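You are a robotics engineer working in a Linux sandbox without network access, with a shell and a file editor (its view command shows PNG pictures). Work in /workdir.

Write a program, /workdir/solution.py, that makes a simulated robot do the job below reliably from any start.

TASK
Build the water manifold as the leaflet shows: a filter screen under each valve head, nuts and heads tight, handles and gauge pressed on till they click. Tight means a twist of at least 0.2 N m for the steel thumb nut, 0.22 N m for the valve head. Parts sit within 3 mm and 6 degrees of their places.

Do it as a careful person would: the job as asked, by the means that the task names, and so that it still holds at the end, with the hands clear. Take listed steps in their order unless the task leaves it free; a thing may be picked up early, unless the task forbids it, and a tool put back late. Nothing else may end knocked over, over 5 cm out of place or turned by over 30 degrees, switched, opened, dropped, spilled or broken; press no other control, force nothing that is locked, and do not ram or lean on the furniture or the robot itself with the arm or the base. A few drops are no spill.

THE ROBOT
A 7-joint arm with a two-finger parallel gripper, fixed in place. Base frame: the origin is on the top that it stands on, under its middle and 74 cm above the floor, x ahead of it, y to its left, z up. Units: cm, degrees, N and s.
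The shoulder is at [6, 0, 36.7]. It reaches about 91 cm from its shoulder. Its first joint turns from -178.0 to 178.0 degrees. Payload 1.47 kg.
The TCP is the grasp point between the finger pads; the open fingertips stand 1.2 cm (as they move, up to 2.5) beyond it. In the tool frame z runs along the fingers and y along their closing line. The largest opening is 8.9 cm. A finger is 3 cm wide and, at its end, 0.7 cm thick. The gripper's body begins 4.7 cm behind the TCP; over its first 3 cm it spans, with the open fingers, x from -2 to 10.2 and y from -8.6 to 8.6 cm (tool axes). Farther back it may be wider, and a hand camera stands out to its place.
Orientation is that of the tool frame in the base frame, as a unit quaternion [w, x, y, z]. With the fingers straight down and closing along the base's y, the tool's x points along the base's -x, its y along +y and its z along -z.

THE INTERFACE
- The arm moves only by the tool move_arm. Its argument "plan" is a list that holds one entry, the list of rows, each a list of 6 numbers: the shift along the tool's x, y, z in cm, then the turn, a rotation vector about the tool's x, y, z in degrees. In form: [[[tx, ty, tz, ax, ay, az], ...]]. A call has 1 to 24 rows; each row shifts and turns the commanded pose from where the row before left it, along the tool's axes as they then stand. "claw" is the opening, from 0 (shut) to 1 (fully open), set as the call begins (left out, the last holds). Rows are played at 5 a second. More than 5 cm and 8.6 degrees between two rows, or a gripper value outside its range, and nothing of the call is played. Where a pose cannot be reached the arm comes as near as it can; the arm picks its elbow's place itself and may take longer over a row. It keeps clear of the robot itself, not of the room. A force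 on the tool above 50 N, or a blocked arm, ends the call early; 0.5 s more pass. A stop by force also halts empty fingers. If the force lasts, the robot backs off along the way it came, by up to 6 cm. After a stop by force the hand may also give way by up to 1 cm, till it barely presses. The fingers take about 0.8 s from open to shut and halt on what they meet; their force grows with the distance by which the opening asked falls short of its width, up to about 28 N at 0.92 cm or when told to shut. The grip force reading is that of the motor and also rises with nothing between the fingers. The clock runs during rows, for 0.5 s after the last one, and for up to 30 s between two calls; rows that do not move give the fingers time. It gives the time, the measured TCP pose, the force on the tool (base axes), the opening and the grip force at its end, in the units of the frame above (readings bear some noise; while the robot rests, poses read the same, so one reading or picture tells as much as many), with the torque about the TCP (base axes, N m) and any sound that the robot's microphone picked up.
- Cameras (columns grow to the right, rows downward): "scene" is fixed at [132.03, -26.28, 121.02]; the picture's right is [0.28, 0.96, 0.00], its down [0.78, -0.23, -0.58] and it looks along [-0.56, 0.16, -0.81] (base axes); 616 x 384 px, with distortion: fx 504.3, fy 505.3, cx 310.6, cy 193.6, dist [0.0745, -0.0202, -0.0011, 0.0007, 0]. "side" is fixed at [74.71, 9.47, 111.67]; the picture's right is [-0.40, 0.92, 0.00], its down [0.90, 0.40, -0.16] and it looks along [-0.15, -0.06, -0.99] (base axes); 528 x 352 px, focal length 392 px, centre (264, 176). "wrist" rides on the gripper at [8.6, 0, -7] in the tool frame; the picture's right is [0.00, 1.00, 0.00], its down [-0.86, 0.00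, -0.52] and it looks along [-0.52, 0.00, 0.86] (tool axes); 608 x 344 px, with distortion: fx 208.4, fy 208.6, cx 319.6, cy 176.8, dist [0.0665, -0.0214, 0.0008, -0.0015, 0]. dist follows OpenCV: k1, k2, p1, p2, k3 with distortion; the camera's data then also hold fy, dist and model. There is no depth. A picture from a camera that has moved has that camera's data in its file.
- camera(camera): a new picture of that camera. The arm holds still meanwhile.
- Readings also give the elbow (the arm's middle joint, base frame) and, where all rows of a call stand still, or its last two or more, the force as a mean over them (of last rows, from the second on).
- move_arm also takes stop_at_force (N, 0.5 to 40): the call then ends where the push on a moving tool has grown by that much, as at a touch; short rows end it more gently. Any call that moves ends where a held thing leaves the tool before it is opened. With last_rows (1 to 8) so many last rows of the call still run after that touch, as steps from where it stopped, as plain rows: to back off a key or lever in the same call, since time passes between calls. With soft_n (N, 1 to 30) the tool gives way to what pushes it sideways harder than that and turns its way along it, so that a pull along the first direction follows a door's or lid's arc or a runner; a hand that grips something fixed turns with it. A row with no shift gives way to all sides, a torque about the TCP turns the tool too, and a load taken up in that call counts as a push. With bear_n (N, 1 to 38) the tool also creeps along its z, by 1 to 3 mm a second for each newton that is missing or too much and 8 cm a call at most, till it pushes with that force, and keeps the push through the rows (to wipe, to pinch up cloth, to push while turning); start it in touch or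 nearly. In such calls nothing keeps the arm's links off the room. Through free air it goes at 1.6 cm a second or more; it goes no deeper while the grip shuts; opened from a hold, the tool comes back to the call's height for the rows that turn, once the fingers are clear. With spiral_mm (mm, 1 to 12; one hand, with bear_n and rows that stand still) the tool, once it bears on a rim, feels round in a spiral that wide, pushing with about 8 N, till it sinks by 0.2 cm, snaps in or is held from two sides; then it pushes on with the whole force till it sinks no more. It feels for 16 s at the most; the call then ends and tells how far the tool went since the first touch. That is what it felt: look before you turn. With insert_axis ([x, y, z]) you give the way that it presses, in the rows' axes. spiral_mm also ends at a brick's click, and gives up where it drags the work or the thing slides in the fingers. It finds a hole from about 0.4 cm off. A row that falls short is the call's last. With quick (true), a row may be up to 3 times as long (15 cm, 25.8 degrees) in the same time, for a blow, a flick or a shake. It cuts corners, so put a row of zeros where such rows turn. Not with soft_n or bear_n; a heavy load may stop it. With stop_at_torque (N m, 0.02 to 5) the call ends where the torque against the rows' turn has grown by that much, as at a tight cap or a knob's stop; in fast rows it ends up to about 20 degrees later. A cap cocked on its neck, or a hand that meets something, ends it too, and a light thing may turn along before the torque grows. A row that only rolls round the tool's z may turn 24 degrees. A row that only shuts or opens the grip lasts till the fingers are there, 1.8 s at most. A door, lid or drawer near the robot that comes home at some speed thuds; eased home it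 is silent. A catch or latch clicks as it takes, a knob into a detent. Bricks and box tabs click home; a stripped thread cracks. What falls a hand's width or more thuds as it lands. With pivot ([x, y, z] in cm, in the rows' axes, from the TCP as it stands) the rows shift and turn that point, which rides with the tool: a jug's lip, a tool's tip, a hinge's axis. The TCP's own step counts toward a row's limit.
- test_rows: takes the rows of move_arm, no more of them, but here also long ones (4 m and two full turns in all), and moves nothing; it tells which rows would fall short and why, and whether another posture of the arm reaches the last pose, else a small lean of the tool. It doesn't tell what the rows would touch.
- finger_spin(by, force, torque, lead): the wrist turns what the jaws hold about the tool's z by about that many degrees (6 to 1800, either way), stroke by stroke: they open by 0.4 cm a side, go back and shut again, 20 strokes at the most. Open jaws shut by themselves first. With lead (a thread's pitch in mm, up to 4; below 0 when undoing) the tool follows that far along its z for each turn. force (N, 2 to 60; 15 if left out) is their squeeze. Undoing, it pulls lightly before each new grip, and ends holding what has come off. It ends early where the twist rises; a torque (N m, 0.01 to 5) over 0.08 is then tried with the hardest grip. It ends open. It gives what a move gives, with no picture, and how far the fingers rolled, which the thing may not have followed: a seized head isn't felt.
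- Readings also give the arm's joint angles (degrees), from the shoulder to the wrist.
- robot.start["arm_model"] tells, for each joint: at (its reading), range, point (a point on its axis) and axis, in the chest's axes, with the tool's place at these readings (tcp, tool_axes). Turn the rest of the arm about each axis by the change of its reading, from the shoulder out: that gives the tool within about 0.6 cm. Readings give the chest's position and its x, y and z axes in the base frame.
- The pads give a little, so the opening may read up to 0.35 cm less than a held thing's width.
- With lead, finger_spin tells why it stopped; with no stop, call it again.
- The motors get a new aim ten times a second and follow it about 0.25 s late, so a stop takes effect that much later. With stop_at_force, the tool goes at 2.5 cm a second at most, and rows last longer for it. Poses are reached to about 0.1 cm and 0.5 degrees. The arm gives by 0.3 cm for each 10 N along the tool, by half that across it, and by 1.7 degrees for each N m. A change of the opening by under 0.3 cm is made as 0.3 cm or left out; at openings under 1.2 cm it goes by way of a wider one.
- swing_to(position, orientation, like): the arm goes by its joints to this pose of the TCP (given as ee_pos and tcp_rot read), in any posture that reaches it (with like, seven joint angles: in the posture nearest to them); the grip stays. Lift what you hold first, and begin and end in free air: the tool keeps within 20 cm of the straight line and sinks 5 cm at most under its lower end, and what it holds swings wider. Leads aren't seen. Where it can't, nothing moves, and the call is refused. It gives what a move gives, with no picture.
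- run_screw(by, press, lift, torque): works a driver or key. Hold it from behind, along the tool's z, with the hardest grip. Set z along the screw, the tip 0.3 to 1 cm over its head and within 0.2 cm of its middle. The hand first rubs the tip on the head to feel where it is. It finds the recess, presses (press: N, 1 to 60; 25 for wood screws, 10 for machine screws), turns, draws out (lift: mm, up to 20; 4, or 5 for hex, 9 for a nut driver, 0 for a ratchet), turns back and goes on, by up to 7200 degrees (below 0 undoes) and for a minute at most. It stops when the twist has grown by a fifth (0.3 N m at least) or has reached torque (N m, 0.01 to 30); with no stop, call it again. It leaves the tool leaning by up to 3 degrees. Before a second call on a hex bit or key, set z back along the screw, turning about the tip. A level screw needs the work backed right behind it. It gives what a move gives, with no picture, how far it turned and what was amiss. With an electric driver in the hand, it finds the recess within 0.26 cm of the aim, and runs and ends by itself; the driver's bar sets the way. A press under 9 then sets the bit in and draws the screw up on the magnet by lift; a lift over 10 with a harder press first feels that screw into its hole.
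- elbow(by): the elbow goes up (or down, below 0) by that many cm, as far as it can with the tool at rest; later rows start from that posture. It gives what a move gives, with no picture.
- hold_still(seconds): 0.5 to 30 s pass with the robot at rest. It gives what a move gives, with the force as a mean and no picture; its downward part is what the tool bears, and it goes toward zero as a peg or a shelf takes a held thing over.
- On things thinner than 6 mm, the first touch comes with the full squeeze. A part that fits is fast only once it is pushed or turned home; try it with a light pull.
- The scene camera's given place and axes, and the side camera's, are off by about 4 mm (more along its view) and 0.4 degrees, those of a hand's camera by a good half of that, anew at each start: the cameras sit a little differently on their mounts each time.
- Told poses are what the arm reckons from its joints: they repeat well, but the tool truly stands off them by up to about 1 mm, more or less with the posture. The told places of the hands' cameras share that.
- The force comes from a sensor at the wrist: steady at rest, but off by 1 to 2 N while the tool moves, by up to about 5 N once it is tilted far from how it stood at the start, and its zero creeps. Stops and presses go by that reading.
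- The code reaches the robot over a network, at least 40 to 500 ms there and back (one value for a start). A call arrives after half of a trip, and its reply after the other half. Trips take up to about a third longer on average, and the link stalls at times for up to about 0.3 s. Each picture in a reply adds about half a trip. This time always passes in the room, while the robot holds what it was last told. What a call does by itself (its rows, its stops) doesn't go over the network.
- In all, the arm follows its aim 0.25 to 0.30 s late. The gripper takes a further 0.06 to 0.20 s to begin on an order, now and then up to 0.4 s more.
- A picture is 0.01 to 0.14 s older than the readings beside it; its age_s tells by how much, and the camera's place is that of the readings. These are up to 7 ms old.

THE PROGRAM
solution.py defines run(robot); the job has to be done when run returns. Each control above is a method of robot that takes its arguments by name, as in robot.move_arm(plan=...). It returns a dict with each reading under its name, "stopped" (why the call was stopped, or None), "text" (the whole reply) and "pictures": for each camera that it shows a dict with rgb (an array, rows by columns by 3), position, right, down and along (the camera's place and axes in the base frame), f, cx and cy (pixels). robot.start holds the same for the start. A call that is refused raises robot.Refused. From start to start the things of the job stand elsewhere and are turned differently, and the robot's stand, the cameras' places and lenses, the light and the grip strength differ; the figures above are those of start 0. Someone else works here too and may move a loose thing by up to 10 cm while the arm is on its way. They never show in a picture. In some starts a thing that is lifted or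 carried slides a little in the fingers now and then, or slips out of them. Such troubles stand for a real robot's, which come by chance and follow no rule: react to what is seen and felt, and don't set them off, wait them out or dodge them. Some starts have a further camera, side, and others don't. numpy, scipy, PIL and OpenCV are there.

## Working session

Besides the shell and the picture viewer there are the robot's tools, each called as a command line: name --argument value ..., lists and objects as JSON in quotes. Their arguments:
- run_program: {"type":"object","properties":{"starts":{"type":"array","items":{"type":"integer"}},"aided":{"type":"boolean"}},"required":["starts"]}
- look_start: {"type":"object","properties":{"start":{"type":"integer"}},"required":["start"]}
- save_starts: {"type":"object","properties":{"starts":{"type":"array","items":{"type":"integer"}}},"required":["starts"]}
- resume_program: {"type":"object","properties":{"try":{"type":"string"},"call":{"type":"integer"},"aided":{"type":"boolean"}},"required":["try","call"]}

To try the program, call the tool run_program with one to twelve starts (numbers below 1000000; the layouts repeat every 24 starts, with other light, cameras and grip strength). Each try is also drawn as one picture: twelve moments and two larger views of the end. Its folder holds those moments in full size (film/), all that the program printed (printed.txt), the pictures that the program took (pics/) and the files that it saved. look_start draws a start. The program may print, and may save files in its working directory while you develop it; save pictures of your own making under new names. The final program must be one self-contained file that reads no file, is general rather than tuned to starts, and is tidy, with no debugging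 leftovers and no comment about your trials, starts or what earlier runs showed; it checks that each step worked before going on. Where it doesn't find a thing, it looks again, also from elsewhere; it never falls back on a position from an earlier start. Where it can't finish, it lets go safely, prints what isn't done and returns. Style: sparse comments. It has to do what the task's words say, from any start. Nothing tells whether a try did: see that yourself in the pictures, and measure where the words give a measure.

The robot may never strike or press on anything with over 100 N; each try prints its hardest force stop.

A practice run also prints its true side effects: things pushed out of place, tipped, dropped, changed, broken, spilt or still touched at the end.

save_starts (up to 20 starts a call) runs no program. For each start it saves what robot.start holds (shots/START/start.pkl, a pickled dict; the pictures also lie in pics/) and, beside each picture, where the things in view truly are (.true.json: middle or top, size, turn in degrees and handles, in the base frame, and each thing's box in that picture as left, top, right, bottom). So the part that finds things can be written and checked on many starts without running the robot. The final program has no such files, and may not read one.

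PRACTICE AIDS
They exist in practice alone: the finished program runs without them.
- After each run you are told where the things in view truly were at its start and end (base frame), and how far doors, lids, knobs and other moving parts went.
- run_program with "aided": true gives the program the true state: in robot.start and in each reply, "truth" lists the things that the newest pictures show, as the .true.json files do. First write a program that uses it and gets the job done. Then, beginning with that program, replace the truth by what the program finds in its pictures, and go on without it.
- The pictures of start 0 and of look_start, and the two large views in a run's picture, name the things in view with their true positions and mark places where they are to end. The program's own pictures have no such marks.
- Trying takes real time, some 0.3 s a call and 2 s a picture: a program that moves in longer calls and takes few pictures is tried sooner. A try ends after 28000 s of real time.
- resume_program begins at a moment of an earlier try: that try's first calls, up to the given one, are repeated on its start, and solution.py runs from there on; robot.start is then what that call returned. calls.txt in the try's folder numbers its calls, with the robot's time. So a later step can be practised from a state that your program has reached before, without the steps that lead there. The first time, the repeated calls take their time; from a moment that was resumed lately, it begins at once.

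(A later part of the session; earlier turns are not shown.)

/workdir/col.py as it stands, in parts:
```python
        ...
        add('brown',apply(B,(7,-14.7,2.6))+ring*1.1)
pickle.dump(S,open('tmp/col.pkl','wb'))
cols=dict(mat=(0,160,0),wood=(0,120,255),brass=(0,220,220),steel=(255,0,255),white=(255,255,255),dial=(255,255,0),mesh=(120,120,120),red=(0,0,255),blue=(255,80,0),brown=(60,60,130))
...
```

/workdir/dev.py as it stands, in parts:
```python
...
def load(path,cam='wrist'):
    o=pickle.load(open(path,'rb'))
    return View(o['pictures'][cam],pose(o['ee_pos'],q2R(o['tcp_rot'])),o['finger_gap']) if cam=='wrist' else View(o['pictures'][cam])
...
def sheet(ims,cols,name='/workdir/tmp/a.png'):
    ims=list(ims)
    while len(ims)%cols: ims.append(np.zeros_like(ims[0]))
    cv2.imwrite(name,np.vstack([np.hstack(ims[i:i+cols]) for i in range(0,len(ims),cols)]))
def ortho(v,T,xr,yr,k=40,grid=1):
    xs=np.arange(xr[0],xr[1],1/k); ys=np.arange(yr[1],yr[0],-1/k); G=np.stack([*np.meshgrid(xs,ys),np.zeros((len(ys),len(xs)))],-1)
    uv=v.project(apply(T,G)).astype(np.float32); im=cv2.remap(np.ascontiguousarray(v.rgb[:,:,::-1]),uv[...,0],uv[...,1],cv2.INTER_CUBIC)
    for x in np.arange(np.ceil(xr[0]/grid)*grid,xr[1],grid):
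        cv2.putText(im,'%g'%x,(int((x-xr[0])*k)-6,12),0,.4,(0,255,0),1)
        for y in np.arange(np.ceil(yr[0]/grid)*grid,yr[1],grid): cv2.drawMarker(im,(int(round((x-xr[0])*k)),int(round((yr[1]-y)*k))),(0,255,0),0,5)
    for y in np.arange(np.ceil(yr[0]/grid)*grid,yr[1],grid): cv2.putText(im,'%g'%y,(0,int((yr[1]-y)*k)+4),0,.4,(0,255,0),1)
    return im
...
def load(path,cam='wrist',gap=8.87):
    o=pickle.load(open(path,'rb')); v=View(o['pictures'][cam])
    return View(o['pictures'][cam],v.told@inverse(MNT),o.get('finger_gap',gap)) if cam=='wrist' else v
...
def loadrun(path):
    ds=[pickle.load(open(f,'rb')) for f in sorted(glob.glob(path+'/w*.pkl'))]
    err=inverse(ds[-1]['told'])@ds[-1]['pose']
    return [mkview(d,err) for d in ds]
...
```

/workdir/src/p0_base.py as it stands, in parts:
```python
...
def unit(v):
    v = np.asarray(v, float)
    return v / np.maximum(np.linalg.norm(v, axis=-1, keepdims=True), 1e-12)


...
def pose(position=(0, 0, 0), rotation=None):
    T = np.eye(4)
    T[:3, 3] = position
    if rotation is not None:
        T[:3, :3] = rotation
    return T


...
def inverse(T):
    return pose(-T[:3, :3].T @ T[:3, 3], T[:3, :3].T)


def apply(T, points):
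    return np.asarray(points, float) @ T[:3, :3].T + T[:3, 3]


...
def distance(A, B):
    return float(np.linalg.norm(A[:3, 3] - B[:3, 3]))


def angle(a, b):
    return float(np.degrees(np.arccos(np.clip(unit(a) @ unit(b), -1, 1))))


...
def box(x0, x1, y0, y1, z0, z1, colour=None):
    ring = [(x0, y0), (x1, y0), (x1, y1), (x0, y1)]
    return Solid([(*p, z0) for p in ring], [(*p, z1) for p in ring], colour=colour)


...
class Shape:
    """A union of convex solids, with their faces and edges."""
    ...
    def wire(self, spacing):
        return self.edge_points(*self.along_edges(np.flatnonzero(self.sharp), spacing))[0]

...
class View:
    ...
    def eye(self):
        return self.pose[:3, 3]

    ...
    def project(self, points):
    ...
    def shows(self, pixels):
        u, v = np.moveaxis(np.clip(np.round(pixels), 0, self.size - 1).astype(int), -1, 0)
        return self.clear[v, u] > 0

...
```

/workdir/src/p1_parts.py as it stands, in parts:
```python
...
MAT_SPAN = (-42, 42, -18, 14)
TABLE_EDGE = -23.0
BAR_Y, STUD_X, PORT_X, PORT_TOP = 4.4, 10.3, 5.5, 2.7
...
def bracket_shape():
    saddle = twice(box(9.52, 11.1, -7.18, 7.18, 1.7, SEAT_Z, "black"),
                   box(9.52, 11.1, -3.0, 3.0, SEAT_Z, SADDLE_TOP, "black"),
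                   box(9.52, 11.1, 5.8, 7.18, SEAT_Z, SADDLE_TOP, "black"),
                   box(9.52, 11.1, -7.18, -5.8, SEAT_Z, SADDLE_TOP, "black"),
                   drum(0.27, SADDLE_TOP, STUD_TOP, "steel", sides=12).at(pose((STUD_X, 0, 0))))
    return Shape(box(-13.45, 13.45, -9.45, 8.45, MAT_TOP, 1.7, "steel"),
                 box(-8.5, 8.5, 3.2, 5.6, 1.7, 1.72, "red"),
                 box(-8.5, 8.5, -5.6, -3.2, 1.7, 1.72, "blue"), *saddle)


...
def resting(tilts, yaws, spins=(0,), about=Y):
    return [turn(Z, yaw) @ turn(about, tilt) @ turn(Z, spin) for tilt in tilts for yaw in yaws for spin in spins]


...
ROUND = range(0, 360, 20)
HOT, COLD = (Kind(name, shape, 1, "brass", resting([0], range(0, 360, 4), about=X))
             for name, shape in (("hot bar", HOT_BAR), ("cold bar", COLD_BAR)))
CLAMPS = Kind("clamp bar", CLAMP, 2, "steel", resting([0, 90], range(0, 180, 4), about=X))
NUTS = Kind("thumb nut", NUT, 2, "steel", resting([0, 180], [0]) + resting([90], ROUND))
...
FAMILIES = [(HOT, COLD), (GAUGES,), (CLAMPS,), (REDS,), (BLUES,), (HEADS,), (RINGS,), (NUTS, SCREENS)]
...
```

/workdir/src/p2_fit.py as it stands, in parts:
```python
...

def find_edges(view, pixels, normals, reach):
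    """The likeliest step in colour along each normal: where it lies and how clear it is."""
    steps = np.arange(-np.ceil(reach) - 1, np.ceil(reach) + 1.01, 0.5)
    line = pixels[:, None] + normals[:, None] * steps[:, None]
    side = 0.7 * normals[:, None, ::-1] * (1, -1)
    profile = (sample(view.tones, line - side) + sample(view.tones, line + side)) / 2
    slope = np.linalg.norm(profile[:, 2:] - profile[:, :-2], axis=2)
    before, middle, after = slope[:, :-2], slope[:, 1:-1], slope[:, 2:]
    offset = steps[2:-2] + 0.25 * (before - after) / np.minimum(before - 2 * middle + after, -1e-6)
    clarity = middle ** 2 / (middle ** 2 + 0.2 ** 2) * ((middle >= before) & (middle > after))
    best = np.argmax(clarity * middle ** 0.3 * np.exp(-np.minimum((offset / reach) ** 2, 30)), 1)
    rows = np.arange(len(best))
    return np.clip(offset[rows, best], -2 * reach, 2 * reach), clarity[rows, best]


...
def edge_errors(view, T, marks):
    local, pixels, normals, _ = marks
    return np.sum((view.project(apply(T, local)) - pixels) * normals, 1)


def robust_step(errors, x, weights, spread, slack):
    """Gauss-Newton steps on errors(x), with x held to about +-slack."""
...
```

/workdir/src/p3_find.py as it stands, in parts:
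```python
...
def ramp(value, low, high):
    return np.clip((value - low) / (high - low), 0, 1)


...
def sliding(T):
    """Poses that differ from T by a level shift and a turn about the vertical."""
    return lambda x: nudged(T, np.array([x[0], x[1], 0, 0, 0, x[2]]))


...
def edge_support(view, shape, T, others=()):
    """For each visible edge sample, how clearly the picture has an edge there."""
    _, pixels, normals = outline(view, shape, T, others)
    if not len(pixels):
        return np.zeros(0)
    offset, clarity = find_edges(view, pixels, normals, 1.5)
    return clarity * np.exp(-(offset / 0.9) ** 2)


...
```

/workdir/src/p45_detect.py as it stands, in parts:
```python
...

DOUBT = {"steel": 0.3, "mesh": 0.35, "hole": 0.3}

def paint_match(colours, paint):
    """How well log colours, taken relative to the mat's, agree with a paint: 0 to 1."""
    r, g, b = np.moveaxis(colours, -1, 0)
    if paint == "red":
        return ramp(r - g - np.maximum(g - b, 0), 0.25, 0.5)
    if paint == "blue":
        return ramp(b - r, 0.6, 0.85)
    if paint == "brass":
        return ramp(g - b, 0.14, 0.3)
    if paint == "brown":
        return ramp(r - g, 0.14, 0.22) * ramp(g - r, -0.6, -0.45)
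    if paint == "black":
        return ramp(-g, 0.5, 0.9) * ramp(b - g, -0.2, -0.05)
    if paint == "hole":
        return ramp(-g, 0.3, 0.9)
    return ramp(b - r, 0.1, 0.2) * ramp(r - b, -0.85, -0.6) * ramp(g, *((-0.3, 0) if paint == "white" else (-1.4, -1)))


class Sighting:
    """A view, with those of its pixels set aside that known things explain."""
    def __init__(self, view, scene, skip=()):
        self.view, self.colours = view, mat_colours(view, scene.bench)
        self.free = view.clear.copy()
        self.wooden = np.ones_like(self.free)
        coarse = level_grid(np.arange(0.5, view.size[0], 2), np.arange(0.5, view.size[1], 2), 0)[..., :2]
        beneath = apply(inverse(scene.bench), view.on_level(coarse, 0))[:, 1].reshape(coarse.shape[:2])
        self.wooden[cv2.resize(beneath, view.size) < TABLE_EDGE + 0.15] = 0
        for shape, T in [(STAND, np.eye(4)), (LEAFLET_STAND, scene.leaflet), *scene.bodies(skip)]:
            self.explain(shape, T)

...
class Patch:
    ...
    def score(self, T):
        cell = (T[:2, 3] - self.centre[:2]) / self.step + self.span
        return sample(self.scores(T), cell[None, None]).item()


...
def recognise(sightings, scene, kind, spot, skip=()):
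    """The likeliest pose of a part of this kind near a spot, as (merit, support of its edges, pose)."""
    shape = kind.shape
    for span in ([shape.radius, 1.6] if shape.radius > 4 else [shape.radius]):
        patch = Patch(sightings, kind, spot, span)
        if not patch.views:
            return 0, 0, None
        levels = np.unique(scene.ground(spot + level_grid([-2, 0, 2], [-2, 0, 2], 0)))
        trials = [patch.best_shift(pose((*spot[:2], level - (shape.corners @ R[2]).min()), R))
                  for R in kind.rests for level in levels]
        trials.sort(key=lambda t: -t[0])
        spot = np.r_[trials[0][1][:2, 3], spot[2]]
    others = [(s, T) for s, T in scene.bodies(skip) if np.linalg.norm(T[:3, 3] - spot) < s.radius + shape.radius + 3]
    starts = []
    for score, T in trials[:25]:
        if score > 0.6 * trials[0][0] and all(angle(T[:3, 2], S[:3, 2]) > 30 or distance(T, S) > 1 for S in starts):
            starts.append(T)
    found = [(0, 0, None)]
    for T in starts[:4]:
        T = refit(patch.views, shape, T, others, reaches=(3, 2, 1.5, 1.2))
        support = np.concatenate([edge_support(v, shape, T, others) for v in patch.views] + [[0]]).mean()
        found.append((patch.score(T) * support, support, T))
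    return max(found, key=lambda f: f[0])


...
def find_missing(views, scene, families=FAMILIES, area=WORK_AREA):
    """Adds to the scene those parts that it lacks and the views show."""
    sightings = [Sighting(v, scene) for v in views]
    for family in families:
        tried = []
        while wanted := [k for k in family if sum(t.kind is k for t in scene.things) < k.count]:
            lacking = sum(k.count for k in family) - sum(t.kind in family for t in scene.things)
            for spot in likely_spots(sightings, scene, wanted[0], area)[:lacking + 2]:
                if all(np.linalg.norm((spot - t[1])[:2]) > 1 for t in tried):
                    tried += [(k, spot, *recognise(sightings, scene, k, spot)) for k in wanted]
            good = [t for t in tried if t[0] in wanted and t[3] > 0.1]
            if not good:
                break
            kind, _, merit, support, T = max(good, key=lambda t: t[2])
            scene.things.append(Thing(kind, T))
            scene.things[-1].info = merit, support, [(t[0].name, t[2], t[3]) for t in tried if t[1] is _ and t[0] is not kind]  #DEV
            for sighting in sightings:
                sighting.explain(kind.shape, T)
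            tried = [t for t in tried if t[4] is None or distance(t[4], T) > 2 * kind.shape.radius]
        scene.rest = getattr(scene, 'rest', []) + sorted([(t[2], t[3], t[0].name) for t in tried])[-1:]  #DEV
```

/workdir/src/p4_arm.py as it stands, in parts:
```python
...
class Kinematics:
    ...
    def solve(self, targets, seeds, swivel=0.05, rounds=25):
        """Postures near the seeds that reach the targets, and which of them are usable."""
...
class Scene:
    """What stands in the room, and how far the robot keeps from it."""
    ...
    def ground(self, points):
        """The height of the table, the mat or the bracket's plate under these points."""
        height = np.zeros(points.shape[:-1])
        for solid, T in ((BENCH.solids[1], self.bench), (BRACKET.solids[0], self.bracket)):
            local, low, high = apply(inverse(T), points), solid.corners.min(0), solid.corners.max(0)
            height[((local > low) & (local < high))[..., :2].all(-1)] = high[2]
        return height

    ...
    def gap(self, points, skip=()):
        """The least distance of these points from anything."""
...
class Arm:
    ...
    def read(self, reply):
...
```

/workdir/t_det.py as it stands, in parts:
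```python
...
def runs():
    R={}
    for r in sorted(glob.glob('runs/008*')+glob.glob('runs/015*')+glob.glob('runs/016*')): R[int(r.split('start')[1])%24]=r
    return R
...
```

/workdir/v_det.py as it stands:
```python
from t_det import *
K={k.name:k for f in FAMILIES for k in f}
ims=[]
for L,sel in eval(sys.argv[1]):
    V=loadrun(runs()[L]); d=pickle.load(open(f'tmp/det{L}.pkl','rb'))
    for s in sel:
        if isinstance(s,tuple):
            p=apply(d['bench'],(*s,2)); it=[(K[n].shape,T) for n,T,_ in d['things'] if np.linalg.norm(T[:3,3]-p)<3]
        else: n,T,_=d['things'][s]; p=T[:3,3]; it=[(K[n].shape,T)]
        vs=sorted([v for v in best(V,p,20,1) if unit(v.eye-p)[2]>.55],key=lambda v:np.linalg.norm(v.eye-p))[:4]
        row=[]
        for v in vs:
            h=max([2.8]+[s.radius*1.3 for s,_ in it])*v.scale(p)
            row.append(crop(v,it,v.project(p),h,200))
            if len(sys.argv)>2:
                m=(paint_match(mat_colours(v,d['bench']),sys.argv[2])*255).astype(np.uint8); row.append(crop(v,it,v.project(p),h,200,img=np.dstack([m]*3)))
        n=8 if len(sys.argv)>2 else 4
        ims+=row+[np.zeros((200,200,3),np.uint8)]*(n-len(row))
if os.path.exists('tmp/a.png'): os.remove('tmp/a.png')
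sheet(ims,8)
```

View /workdir/tmp/a.png

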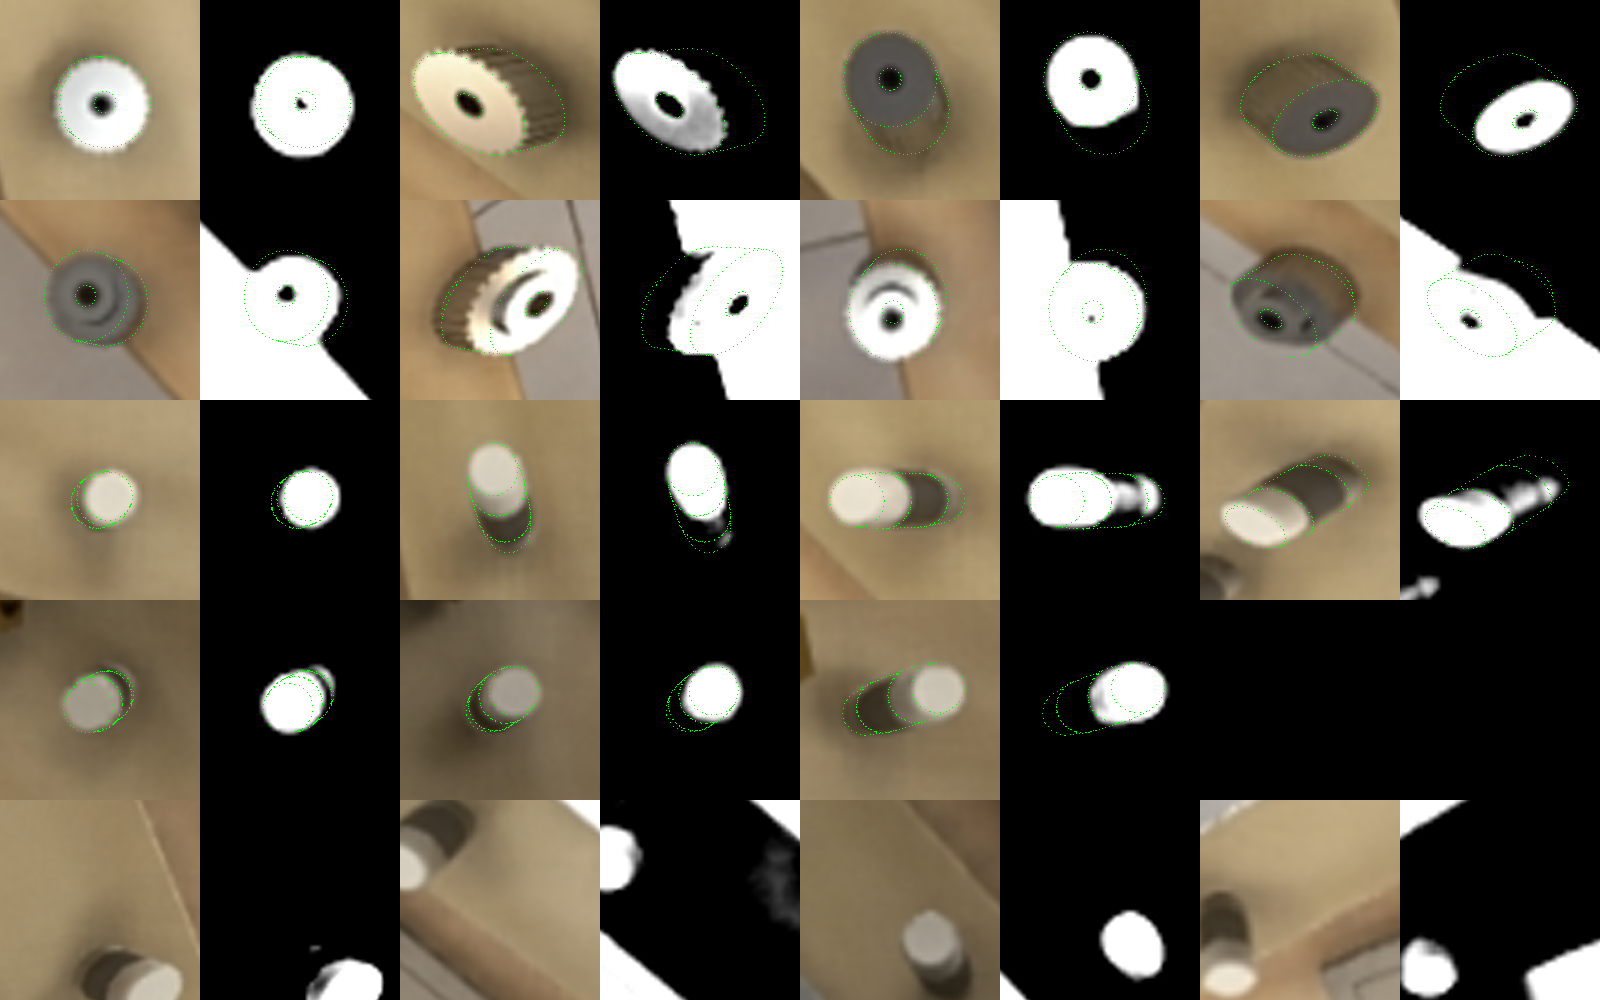

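```bash
cd /workdir && python - <<'E'
p='src/p3_find.py'; s=open(p).read()
s=s.replace("""    offset, clarity = find_edges(view, pixels, normals, 1.5)
    return clarity * np.exp(-(offset / 0.9) ** 2)
""","""    offset, clarity = find_edges(view, pixels, normals, 2)
    weighted = normals.T * clarity
    shift = np.linalg.solve(weighted @ normals + np.eye(2), weighted @ offset)
    offset, clarity = find_edges(view, pixels + shift, normals, 1.5, faint=0.07)
    return clarity * np.exp(-(offset / 0.8) ** 2)
""")
open(p,'w').write(s)
p='src/p2_fit.py'; s=open(p).read()
s=s.replace("def find_edges(view, pixels, normals, reach):","def find_edges(view, pixels, normals, reach, faint=0.14):").replace("0.2 ** 2","faint ** 2")
open(p,'w').write(s)
p='src/p45_detect.py'; s=open(p).read()
s=s.replace('''DOUBT = {"steel": 0.3, "mesh": 0.35, "hole": 0.3}''','''DOUBT = {"steel": 0.3, "white": 0.35}''')
s=s.replace('''    return ramp(b - r, 0.1, 0.2) * ramp(r - b, -0.85, -0.6) * ramp(g, *((-0.3, 0) if paint == "white" else (-1.4, -1)))
''','''    pale = ramp(b - r, 0.1, 0.2) * ramp(r - b, -0.85, -0.6)
    if paint == "mesh":
        return ramp(0.3 * pale - g, 0.15, 0.5) * ramp(b - g, -0.2, -0.05)
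    return pale * (ramp(g, -0.45, -0.2) if paint == "white" else ramp(g, -1.4, -1))
''')
s=s.replace("""        found.append((patch.score(T) * support, support, T))""","""        corners = apply(T, shape.corners)
        afloat = (corners[:, 2] - scene.ground(corners)).min()
        found.append((patch.score(T) * support ** 3 / (1 + (afloat / 0.6) ** 2), support, T))""")
s=s.replace("""        corners = apply(T, shape.corners)
        afloat = (corners[:, 2] - scene.ground(corners)).min()
""","""        afloat = scene.gap(apply(T, shape.cloud), skip)
""")
s=s.replace("t[3] > 0.1]","t[3] > 0.25]")
open(p,'w').write(s)
E
python t_det.py [8] v; cat > v_heat.py <<'E'
from t_det import *
ims=[]
for L in eval(sys.argv[1]):
    V=loadrun(runs()[L]); sc=Scene(); sc.bench=sc.bracket=V[-1].d['bracket']; sc.leaflet=V[-1].d['leaflet']
    for i in eval(sys.argv[2]):
        v=V[i]; s=Sighting(v,sc); im=v.rgb[:,:,::-1].copy(); im[s.wooden==0]=im[s.wooden==0]*(1,.6,1); im[s.free==0]=im[s.free==0]*(.4,1,.4); ims.append(im)
sheet(ims,3)
E
rm tmp/a.png; python v_heat.py [8] [0,1,2,3,4,12]
```

```text
layout 8 19 32s 
   hot bar [-29.2   9.9   3.3] tilt 0 merit 5.23/0.67 ['3.70/0.65'] hot water bar err 0.67 0 
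   cold bar [-31.2  -0.5   3.3] tilt 0 merit 3.56/0.65 [] cold water bar err 0.50 0 
   gauge [ 11.1 -13.2   3.2] tilt 1 merit 2.38/0.68 [] 
   clamp bar [-34.   -6.1   1.8] tilt 6 merit 1.68/0.59 [] clamp bar err 0.13 0 
   clamp bar [-36.   -9.3   1.9] tilt 3 merit 2.34/0.69 [] clamp bar err 0.08 0 
   red handle [21.8  5.   2.1] tilt 0 merit 0.79/0.64 [] red valve handle err 0.07 0 
   red handle [31.4  8.6  2.1] tilt 1 merit 0.76/0.65 [] 
   blue handle [43.3  3.1  1.2] tilt 22 merit 0.93/0.67 [] BAD
   blue handle [24.7 13.4  2.1] tilt 1 merit 0.76/0.65 [] 
   valve head [31.8  0.4  2.8] tilt 89 merit 1.18/0.65 [] valve head err 0.05 90 
   valve head [43.3 -8.6  1.5] tilt 107 merit 1.17/0.63 [] valve head err 0.22 108 
   valve head [31.1 -7.4  2.8] tilt 90 merit 0.97/0.59 [] valve head err 0.06 90 
   valve head [20.8 -6.2  2.8] tilt 89 merit 0.91/0.61 [] valve head err 0.10 90 
   thumb nut [-17.1 -14.8   2.1] tilt 1 merit 0.52/0.68 ['0.00/0.00'] steel thumb nut err 0.20 0 
   filter screen [ 28.  -15.2   2.5] tilt 3 merit 0.48/0.71 ['0.01/0.30'] filter screen err 0.12 0 
   filter screen [ 7.3 11.5  2.5] tilt 1 merit 0.45/0.74 ['0.01/0.30'] filter screen err 0.10 0 
   filter screen [ 22.1 -14.6   2.5] tilt 2 merit 0.43/0.70 ['0.01/0.29'] filter screen err 0.13 0 
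   filter screen [36.9 -6.   2.6] tilt 1 merit 0.41/0.71 ['0.01/0.30'] filter screen err 0.14 0 
   thumb nut [ -7.7 -22.    0.6] tilt 13 merit 0.12/0.54 ['0.01/0.39'] steel thumb nut err 0.29 180 BAD
```

View /workdir/tmp/a.png

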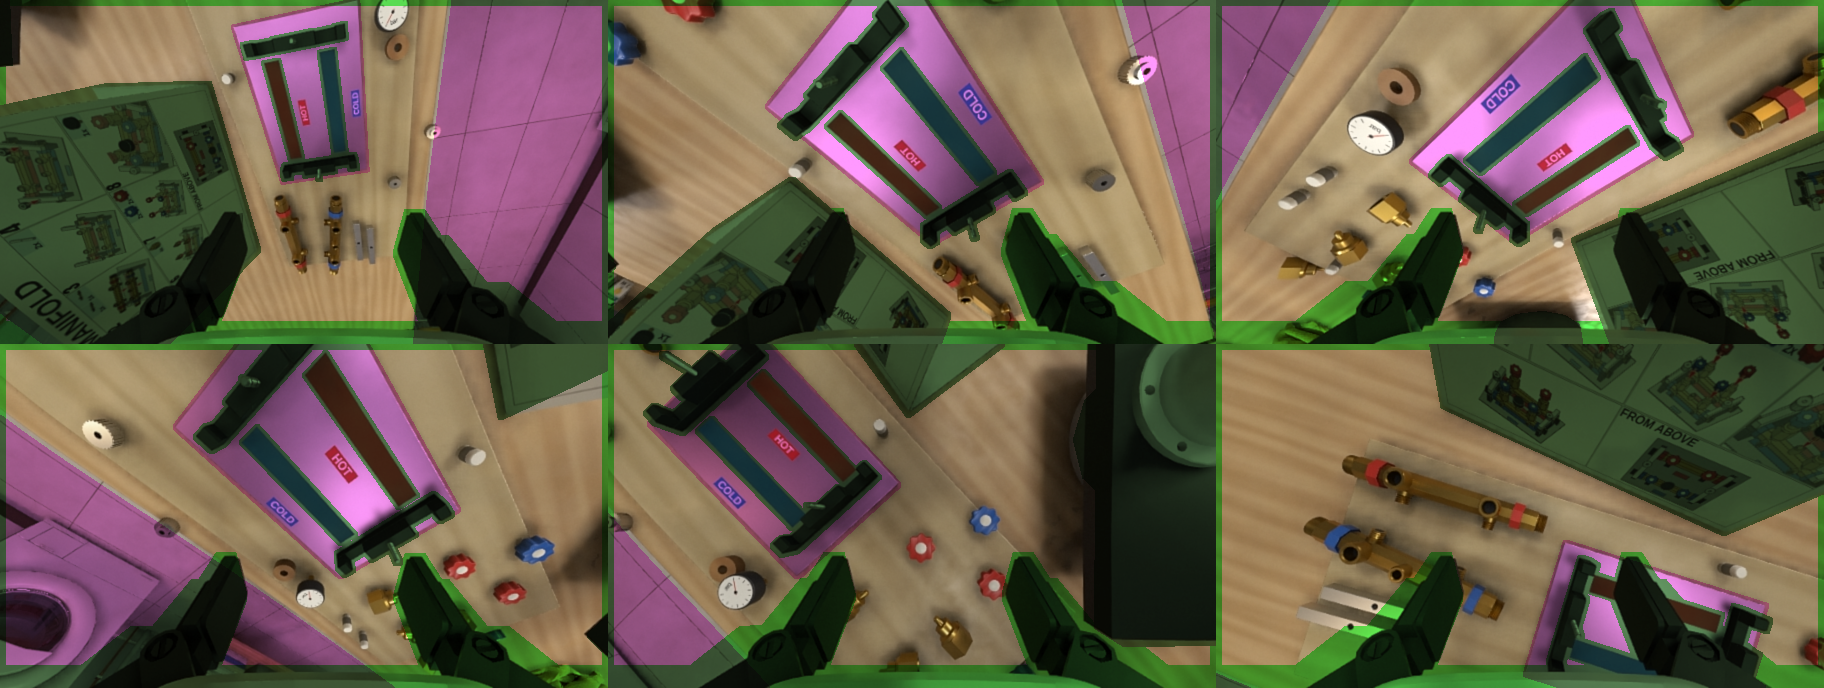

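```bash
cd /workdir && cat > t_mat.py <<'E'
from t_det import *
MAT=Shape(box(*MAT_SPAN,1.15,1.2)); TAB=Shape(box(-70,70,-23,200,-.02,0))
for L,r in sorted(runs().items()):
    V=loadrun(r); B=V[-1].d['bracket']; o=[]
    for S in (MAT,TAB):
        x=np.zeros(3)
        for reach in (8,6,4,3,2,2):
            marks=[]
            for v in V:
                P=S.wire(.4); P=P[(P[:,2]==P[:,2].max())&(P[:,1]<15)&(abs(P[:,0])<60)]; t=np.where((abs(P[:,:1])>41.999)&(S is MAT),Y,X); T=sliding(B)(x)
                u=v.project(apply(T,P)); n=unit(v.project(apply(T,P+.05*t))-u)[:,::-1]*(1,-1); k=v.shows(u)&((apply(T,P)-v.eye)@v.pose[:3,2]>8)
                if k.sum()<3: continue
                off,c=find_edges(v,u[k],n[k],reach,.08); marks.append((v,(P[k],u[k]+n[k]*off[:,None],n[k],c)))
            x=robust_step(lambda y:np.concatenate([edge_errors(v,sliding(B)(y),m) for v,m in marks]),x,np.concatenate([m[3] for _,m in marks]),.4*reach,[3,3,.1])
        o.append(np.r_[B[:2,:2].T@x[:2],np.degrees(x[2])].round(2))
    print(L,*o)
S=pickle.load(open('tmp/col.pkl','rb'))
for k in('brown','wood','mesh'):
    r,g,b=np.array(S[k]).T; print(k,*[f'{n} {np.percentile(x,[2,10,50,90,98]).round(2)}' for n,x in (('g',g),('g-b',g-b),('r-g',r-g))])
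V=loadrun(runs()[8]); cv2.imwrite('tmp/a.png',ortho(V[2],V[-1].d['bracket']@pose((0,0,1.7)),(-10,10),(-10,7),30))
E
rm tmp/a.png; python t_mat.py
```

```text
0 [-0.94  0.06  0.05] [-0.    0.62  0.15]
1 [-0.08  0.04  0.2 ] [-0.02  0.58  0.39]
2 [-0.01  0.1   0.29] [-0.02  0.68  0.25]
3 [-0.11 -0.17 -0.11] [ 0.03  0.27 -0.12]
4 [ 0.02  0.08 -0.12] [-0.01  0.72 -0.14]
5 [-0.01  0.04  0.09] [-0.01  0.66  0.11]
6 [-0.05  0.06  0.11] [-0.01  1.2   0.5 ]
7 [-0.01  0.07  0.09] [-0.02  0.64 -0.  ]
8 [-0.04  0.05  0.19] [-0.05  0.68  0.2 ]
9 [ 1.14  0.03 -0.07] [0.02 0.66 0.05]
10 [-0.02  0.02  0.08] [-0.06  0.58  0.15]
11 [0.75 0.05 0.09] [-0.03  0.7   0.05]
12 [-0.08  0.06  0.04] [0.02 0.68 0.08]
13 [ 0.    0.07 -0.05] [-0.03  0.63 -0.1 ]
14 [-0.04  0.01  0.12] [-0.08  0.54  0.19]
15 [-0.    0.04  0.04] [0.04 0.67 0.08]
16 [-0.03  0.04  0.  ] [-0.03  0.69  0.11]
17 [-0.04  0.07 -0.03] [-0.02  0.72 -0.05]
18 [-0.03  0.04 -0.04] [-0.02  0.66 -0.03]
19 [ 0.01  0.06 -0.18] [ 0.01  0.69 -0.15]
20 [-0.04  0.02  0.03] [-0.02  0.62  0.02]
21 [-0.04  0.01 -0.04] [-0.08  0.61 -0.02]
22 [ 0.01  0.03 -0.27] [-0.    0.6  -0.25]
23 [ 0.    0.04 -0.04] [-0.    0.62 -0.09]
brown g [-0.85 -0.44 -0.25 -0.07  0.08] g-b [-0.09 -0.02  0.08  0.17  0.21] r-g [-0.04  0.01  0.14  0.19  0.21]
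wood g [-0.32 -0.13  0.04  0.19  0.27] g-b [-0.15 -0.03  0.03  0.08  0.11] r-g [-0.04  0.03  0.06  0.09  0.11]
mesh g [-1.03 -0.96 -0.82 -0.63 -0.51] g-b [-0.11 -0.06 -0.01  0.04  0.07] r-g [-0.05 -0.04 -0.01  0.03  0.06]
```

View /workdir/tmp/a.png

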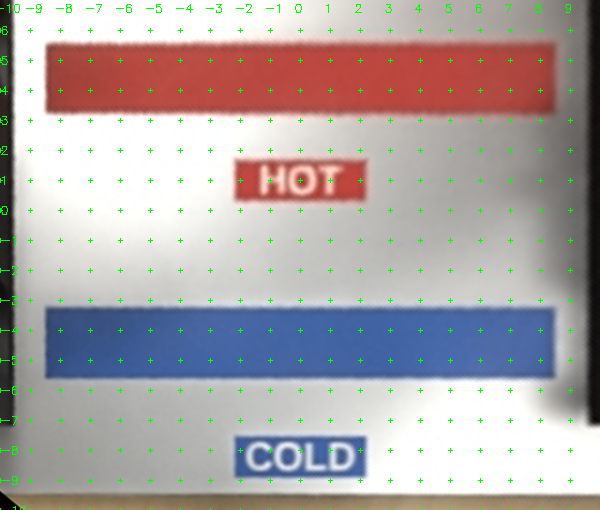

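```bash
cd /workdir && python - <<'E'
p='src/p1_parts.py'; s=open(p).read()
s=s.replace("TABLE_EDGE = -23.0","TABLE_EDGE = -22.3")
s=s.replace("""                 box(-8.5, 8.5, 3.2, 5.6, 1.7, 1.72, "red"),
                 box(-8.5, 8.5, -5.6, -3.2, 1.7, 1.72, "blue"), *saddle)""","""                 box(-8.5, 8.5, 3.2, 5.6, 1.7, 1.72, "red"), box(-2.2, 2.2, 0.3, 1.7, 1.7, 1.72, "red"),
                 box(-8.5, 8.5, -5.6, -3.2, 1.7, 1.72, "blue"), box(-2.2, 2.2, -8.9, -7.5, 1.7, 1.72, "blue"), *saddle)""")
s=s.replace("resting([0], range(0, 360, 4), about=X)","resting([0], range(0, 360, 6), about=X)").replace("range(0, 180, 4), about","range(0, 180, 6), about")
open(p,'w').write(s)
p='src/p45_detect.py'; s=open(p).read()
s=s.replace("ramp(r - g, 0.14, 0.22) * ramp(g - r, -0.6, -0.45)","ramp(r - g, 0.09, 0.15) * ramp(g - r, -0.45, -0.3)")
s=s.replace('''"white": 0.35}''','''"white": 0.35, "brown": 0.3}''')
s=s.replace("""    for score, T in trials[:25]:
        if score > 0.6 * trials[0][0] and all(angle(T[:3, 2], S[:3, 2]) > 30 or distance(T, S) > 1 for S in starts):
            starts.append(T)
""","""    for score, T in trials:
        alike = [S for S in starts if abs(S[2, 2] - T[2, 2]) < 0.01]
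        if score > 0.3 * trials[0][0] and len(alike) < 2 and all(angle(T[:3, 2], S[:3, 2]) > 50 for S in alike):
            starts.append(T)
""").replace("starts[:4]","starts[:5]").replace("TABLE_EDGE + 0.15","TABLE_EDGE + 0.25")
open(p,'w').write(s)
E
(python t_det.py "range(0,24,2)" > tmp/o1.txt 2>&1 & python t_det.py "range(1,24,2)" > tmp/o2.txt 2>&1; wait); cat tmp/o1.txt tmp/o2.txt
```

```text
layout 0 20 27s valve 0.10/0.28
   clamp bar [-32.8 -12.3   2. ] tilt 2 merit 0.82/0.51 [] clamp bar err 0.31 0 BAD
   clamp bar [-35.1  -5.8   1.9] tilt 9 merit 0.55/0.46 [] clamp bar err 0.33 0 BAD
   red handle [17.2  5.4  2.6] tilt 30 merit 0.06/0.32 [] red valve handle err 0.58 0 BAD
   valve head [45.2 -7.3  1.2] tilt 107 merit 0.59/0.56 [] valve head err 0.36 108 BAD
   valve head [19.8 -6.5  3.1] tilt 92 merit 0.29/0.45 [] valve head err 0.30 90 BAD
   valve head [ 22.1 -13.6   2.9] tilt 88 merit 0.21/0.43 [] valve head err 0.29 90 BAD
   filter screen [38.7 -7.4  2.3] tilt 1 merit 0.21/0.62 ['0.00/0.27'] filter screen err 0.34 0 BAD
   filter screen [-32.7  28.7   1.2] tilt 9 merit 0.03/0.34 [] hot water bar err 19.50 0 BAD
layout 2 17 30s valve 0.07/0.30
   filter screen [ 43.1 -18.1   1.3] tilt 9 merit 0.23/0.69 ['0.01/0.32'] filter screen err 0.11 0 BAD
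   filter screen [42.7 -0.6  2.5] tilt 7 merit 0.02/0.26 ['0.02/0.23'] valve head err 6.82 90 BAD
layout 4 20 29s 
   clamp bar [-38.5 -12.1   2.2] tilt 84 merit 3.26/0.72 [] clamp bar err 0.30 0 BAD
   thumb nut [ -9.7 -20.2   1. ] tilt 86 merit 0.03/0.38 ['0.02/0.37'] steel thumb nut err 0.30 90 BAD
layout 6 19 26s blue  0.11/0.69 valve 0.08/0.36 ring 0.10/0.38
layout 8 20 25s 
   blue handle [43.3  3.1  1.2] tilt 22 merit 0.96/0.67 [] BAD
layout 10 20 29s 
   valve head [ 40.8 -17.1   2.6] tilt 89 merit 1.13/0.73 [] valve head err 0.28 90 BAD
layout 12 20 31s 
layout 14 20 26s valve 0.07/0.29
layout 16 20 30s 
layout 18 20 28s 
layout 20 20 27s 
   clamp bar [-34.   -6.    1.9] tilt 7 merit 1.47/0.57 [] clamp bar err 0.05 0 BAD
layout 22 20 30s 
layout 1 20 26s 
   clamp bar [-42.3 -14.6   1.4] tilt 9 merit 0.77/0.57 [] clamp bar err 0.56 10 BAD
   filter screen [ 15.1 -17.8   2.7] tilt 1 merit 0.16/0.59 ['0.00/0.26'] filter screen err 0.28 0 BAD
layout 3 20 27s 
   hot bar [-29.3   9.9   3.1] tilt 1 merit 3.03/0.61 [] hot water bar err 0.76 0 BAD
   clamp bar [-34.  -11.    2.1] tilt 4 merit 2.45/0.63 [] clamp bar err 0.25 0 BAD
   clamp bar [-34.   -5.9   2.2] tilt 77 merit 0.98/0.49 [] clamp bar err 0.37 0 BAD
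   valve head [38.6  2.9  2.5] tilt 91 merit 1.20/0.73 [] valve head err 0.44 90 BAD
   filter screen [ 21.2 -18.2   2.8] tilt 2 merit 0.46/0.79 ['0.00/0.00'] filter screen err 0.27 0 BAD
   thumb nut [-30.  -17.9   2.3] tilt 11 merit 0.35/0.56 ['0.00/0.00'] steel thumb nut err 0.22 0 BAD
   filter screen [44.4 -3.7  0.5] tilt 82 merit 0.23/0.65 ['0.05/0.36'] filter screen err 0.34 90 BAD
layout 5 20 25s 
   clamp bar [-34.   -5.9   1.9] tilt 8 merit 1.59/0.60 [] clamp bar err 0.17 0 BAD
   thumb nut [-13.9 -20.1   1.1] tilt 93 merit 0.01/0.32 ['0.02/0.36'] steel thumb nut err 0.42 90 BAD
layout 7 20 29s 
   valve head [ 30.6 -16.9   2.7] tilt 108 merit 0.15/0.36 [] valve head err 0.21 90 BAD
layout 9 20 28s clamp 0.42/0.47
   clamp bar [-22.5  -3.    2. ] tilt 75 merit 2.01/0.64 [] clamp bar err 0.11 0 BAD
layout 11 18 31s clamp 0.24/0.40
layout 13 20 28s 
   clamp bar [-34.   -5.9   1.9] tilt 80 merit 1.15/0.53 [] clamp bar err 0.04 0 BAD
   valve head [ 30.4 -18.6   2.4] tilt 69 merit 0.21/0.38 [] valve head err 0.15 61 BAD
layout 15 20 27s 
   clamp bar [-42.  -11.6   1.8] tilt 10 merit 0.59/0.55 [] clamp bar err 0.44 10 BAD
layout 17 20 30s 
   clamp bar [-34.   -5.9   1.9] tilt 8 merit 1.88/0.63 [] clamp bar err 0.14 0 BAD
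   filter screen [42.9 -3.5  1.5] tilt 3 merit 0.27/0.69 ['0.00/0.30'] filter screen err 0.25 0 BAD
layout 19 19 28s red h 0.26/0.65 valve 0.05/0.28 ring 0.10/0.36
   clamp bar [-36.9 -13.6   1.7] tilt 1 merit 1.82/0.76 [] clamp bar err 0.28 0 BAD
layout 21 20 29s 
   thumb nut [-35.8  15.8   0.9] tilt 11 merit 0.21/0.54 ['0.10/0.47'] steel thumb nut err 0.38 90 BAD
layout 23 20 30s 
   cold bar [-42.7   0.1   3.3] tilt 2 merit 0.37/0.31 ['0.17/0.31'] cold water bar err 0.78 5 BAD
   gauge [ 10.5 -13.4   2.6] tilt 57 merit 0.88/0.61 [] BAD
```

```bash
cd /workdir && python - <<'E'
from t_det import *
for L in (2,6,11,19):
    d=pickle.load(open(f'tmp/det{L}.pkl','rb')); names=[t[0] for t in d['things']]
    print(L,[k.name for f in FAMILIES for k in f if names.count(k.name)<k.count],[(n,apply(inverse(d['bench']),T[:3,3]).round(0).tolist(),np.round(i[:2],2).tolist()) for n,T,i in d['things'] if 'handle' in n or i[1]<.5])
E
python v_det.py "[(4,[(-9.7,-20.2)]),(5,[(-13.9,-20.1)]),(21,[(-35.8,15.8)]),(7,[(30.6,-16.9)]),(13,[(30.4,-18.6)])]" steel
```

```text
2 ['red handle', 'blue handle', 'filter screen'] [('red handle', [18.0, 0.0, 2.0], [0.95, 0.67]), ('blue handle', [44.0, -8.0, 1.0], [0.86, 0.69]), ('filter screen', [43.0, -1.0, 2.0], [0.02, 0.26])]
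6 ['cold bar'] [('red handle', [31.0, 5.0, 2.0], [1.39, 0.72]), ('red handle', [30.0, 12.0, 2.0], [1.1, 0.68]), ('blue handle', [24.0, 10.0, 2.0], [1.2, 0.69]), ('blue handle', [47.0, 1.0, 1.0], [1.15, 0.72])]
11 ['filter screen'] [('red handle', [28.0, 13.0, 2.0], [0.62, 0.57]), ('red handle', [20.0, 9.0, 2.0], [0.59, 0.57]), ('blue handle', [26.0, 7.0, 2.0], [0.61, 0.59]), ('blue handle', [47.0, -4.0, 1.0], [0.42, 0.58])]
19 ['hot bar'] [('red handle', [19.0, 13.0, 2.0], [1.11, 0.67]), ('red handle', [26.0, 5.0, 2.0], [1.01, 0.7]), ('blue handle', [20.0, 6.0, 2.0], [0.93, 0.66]), ('blue handle', [37.0, 5.0, 2.0], [0.84, 0.65])]
```

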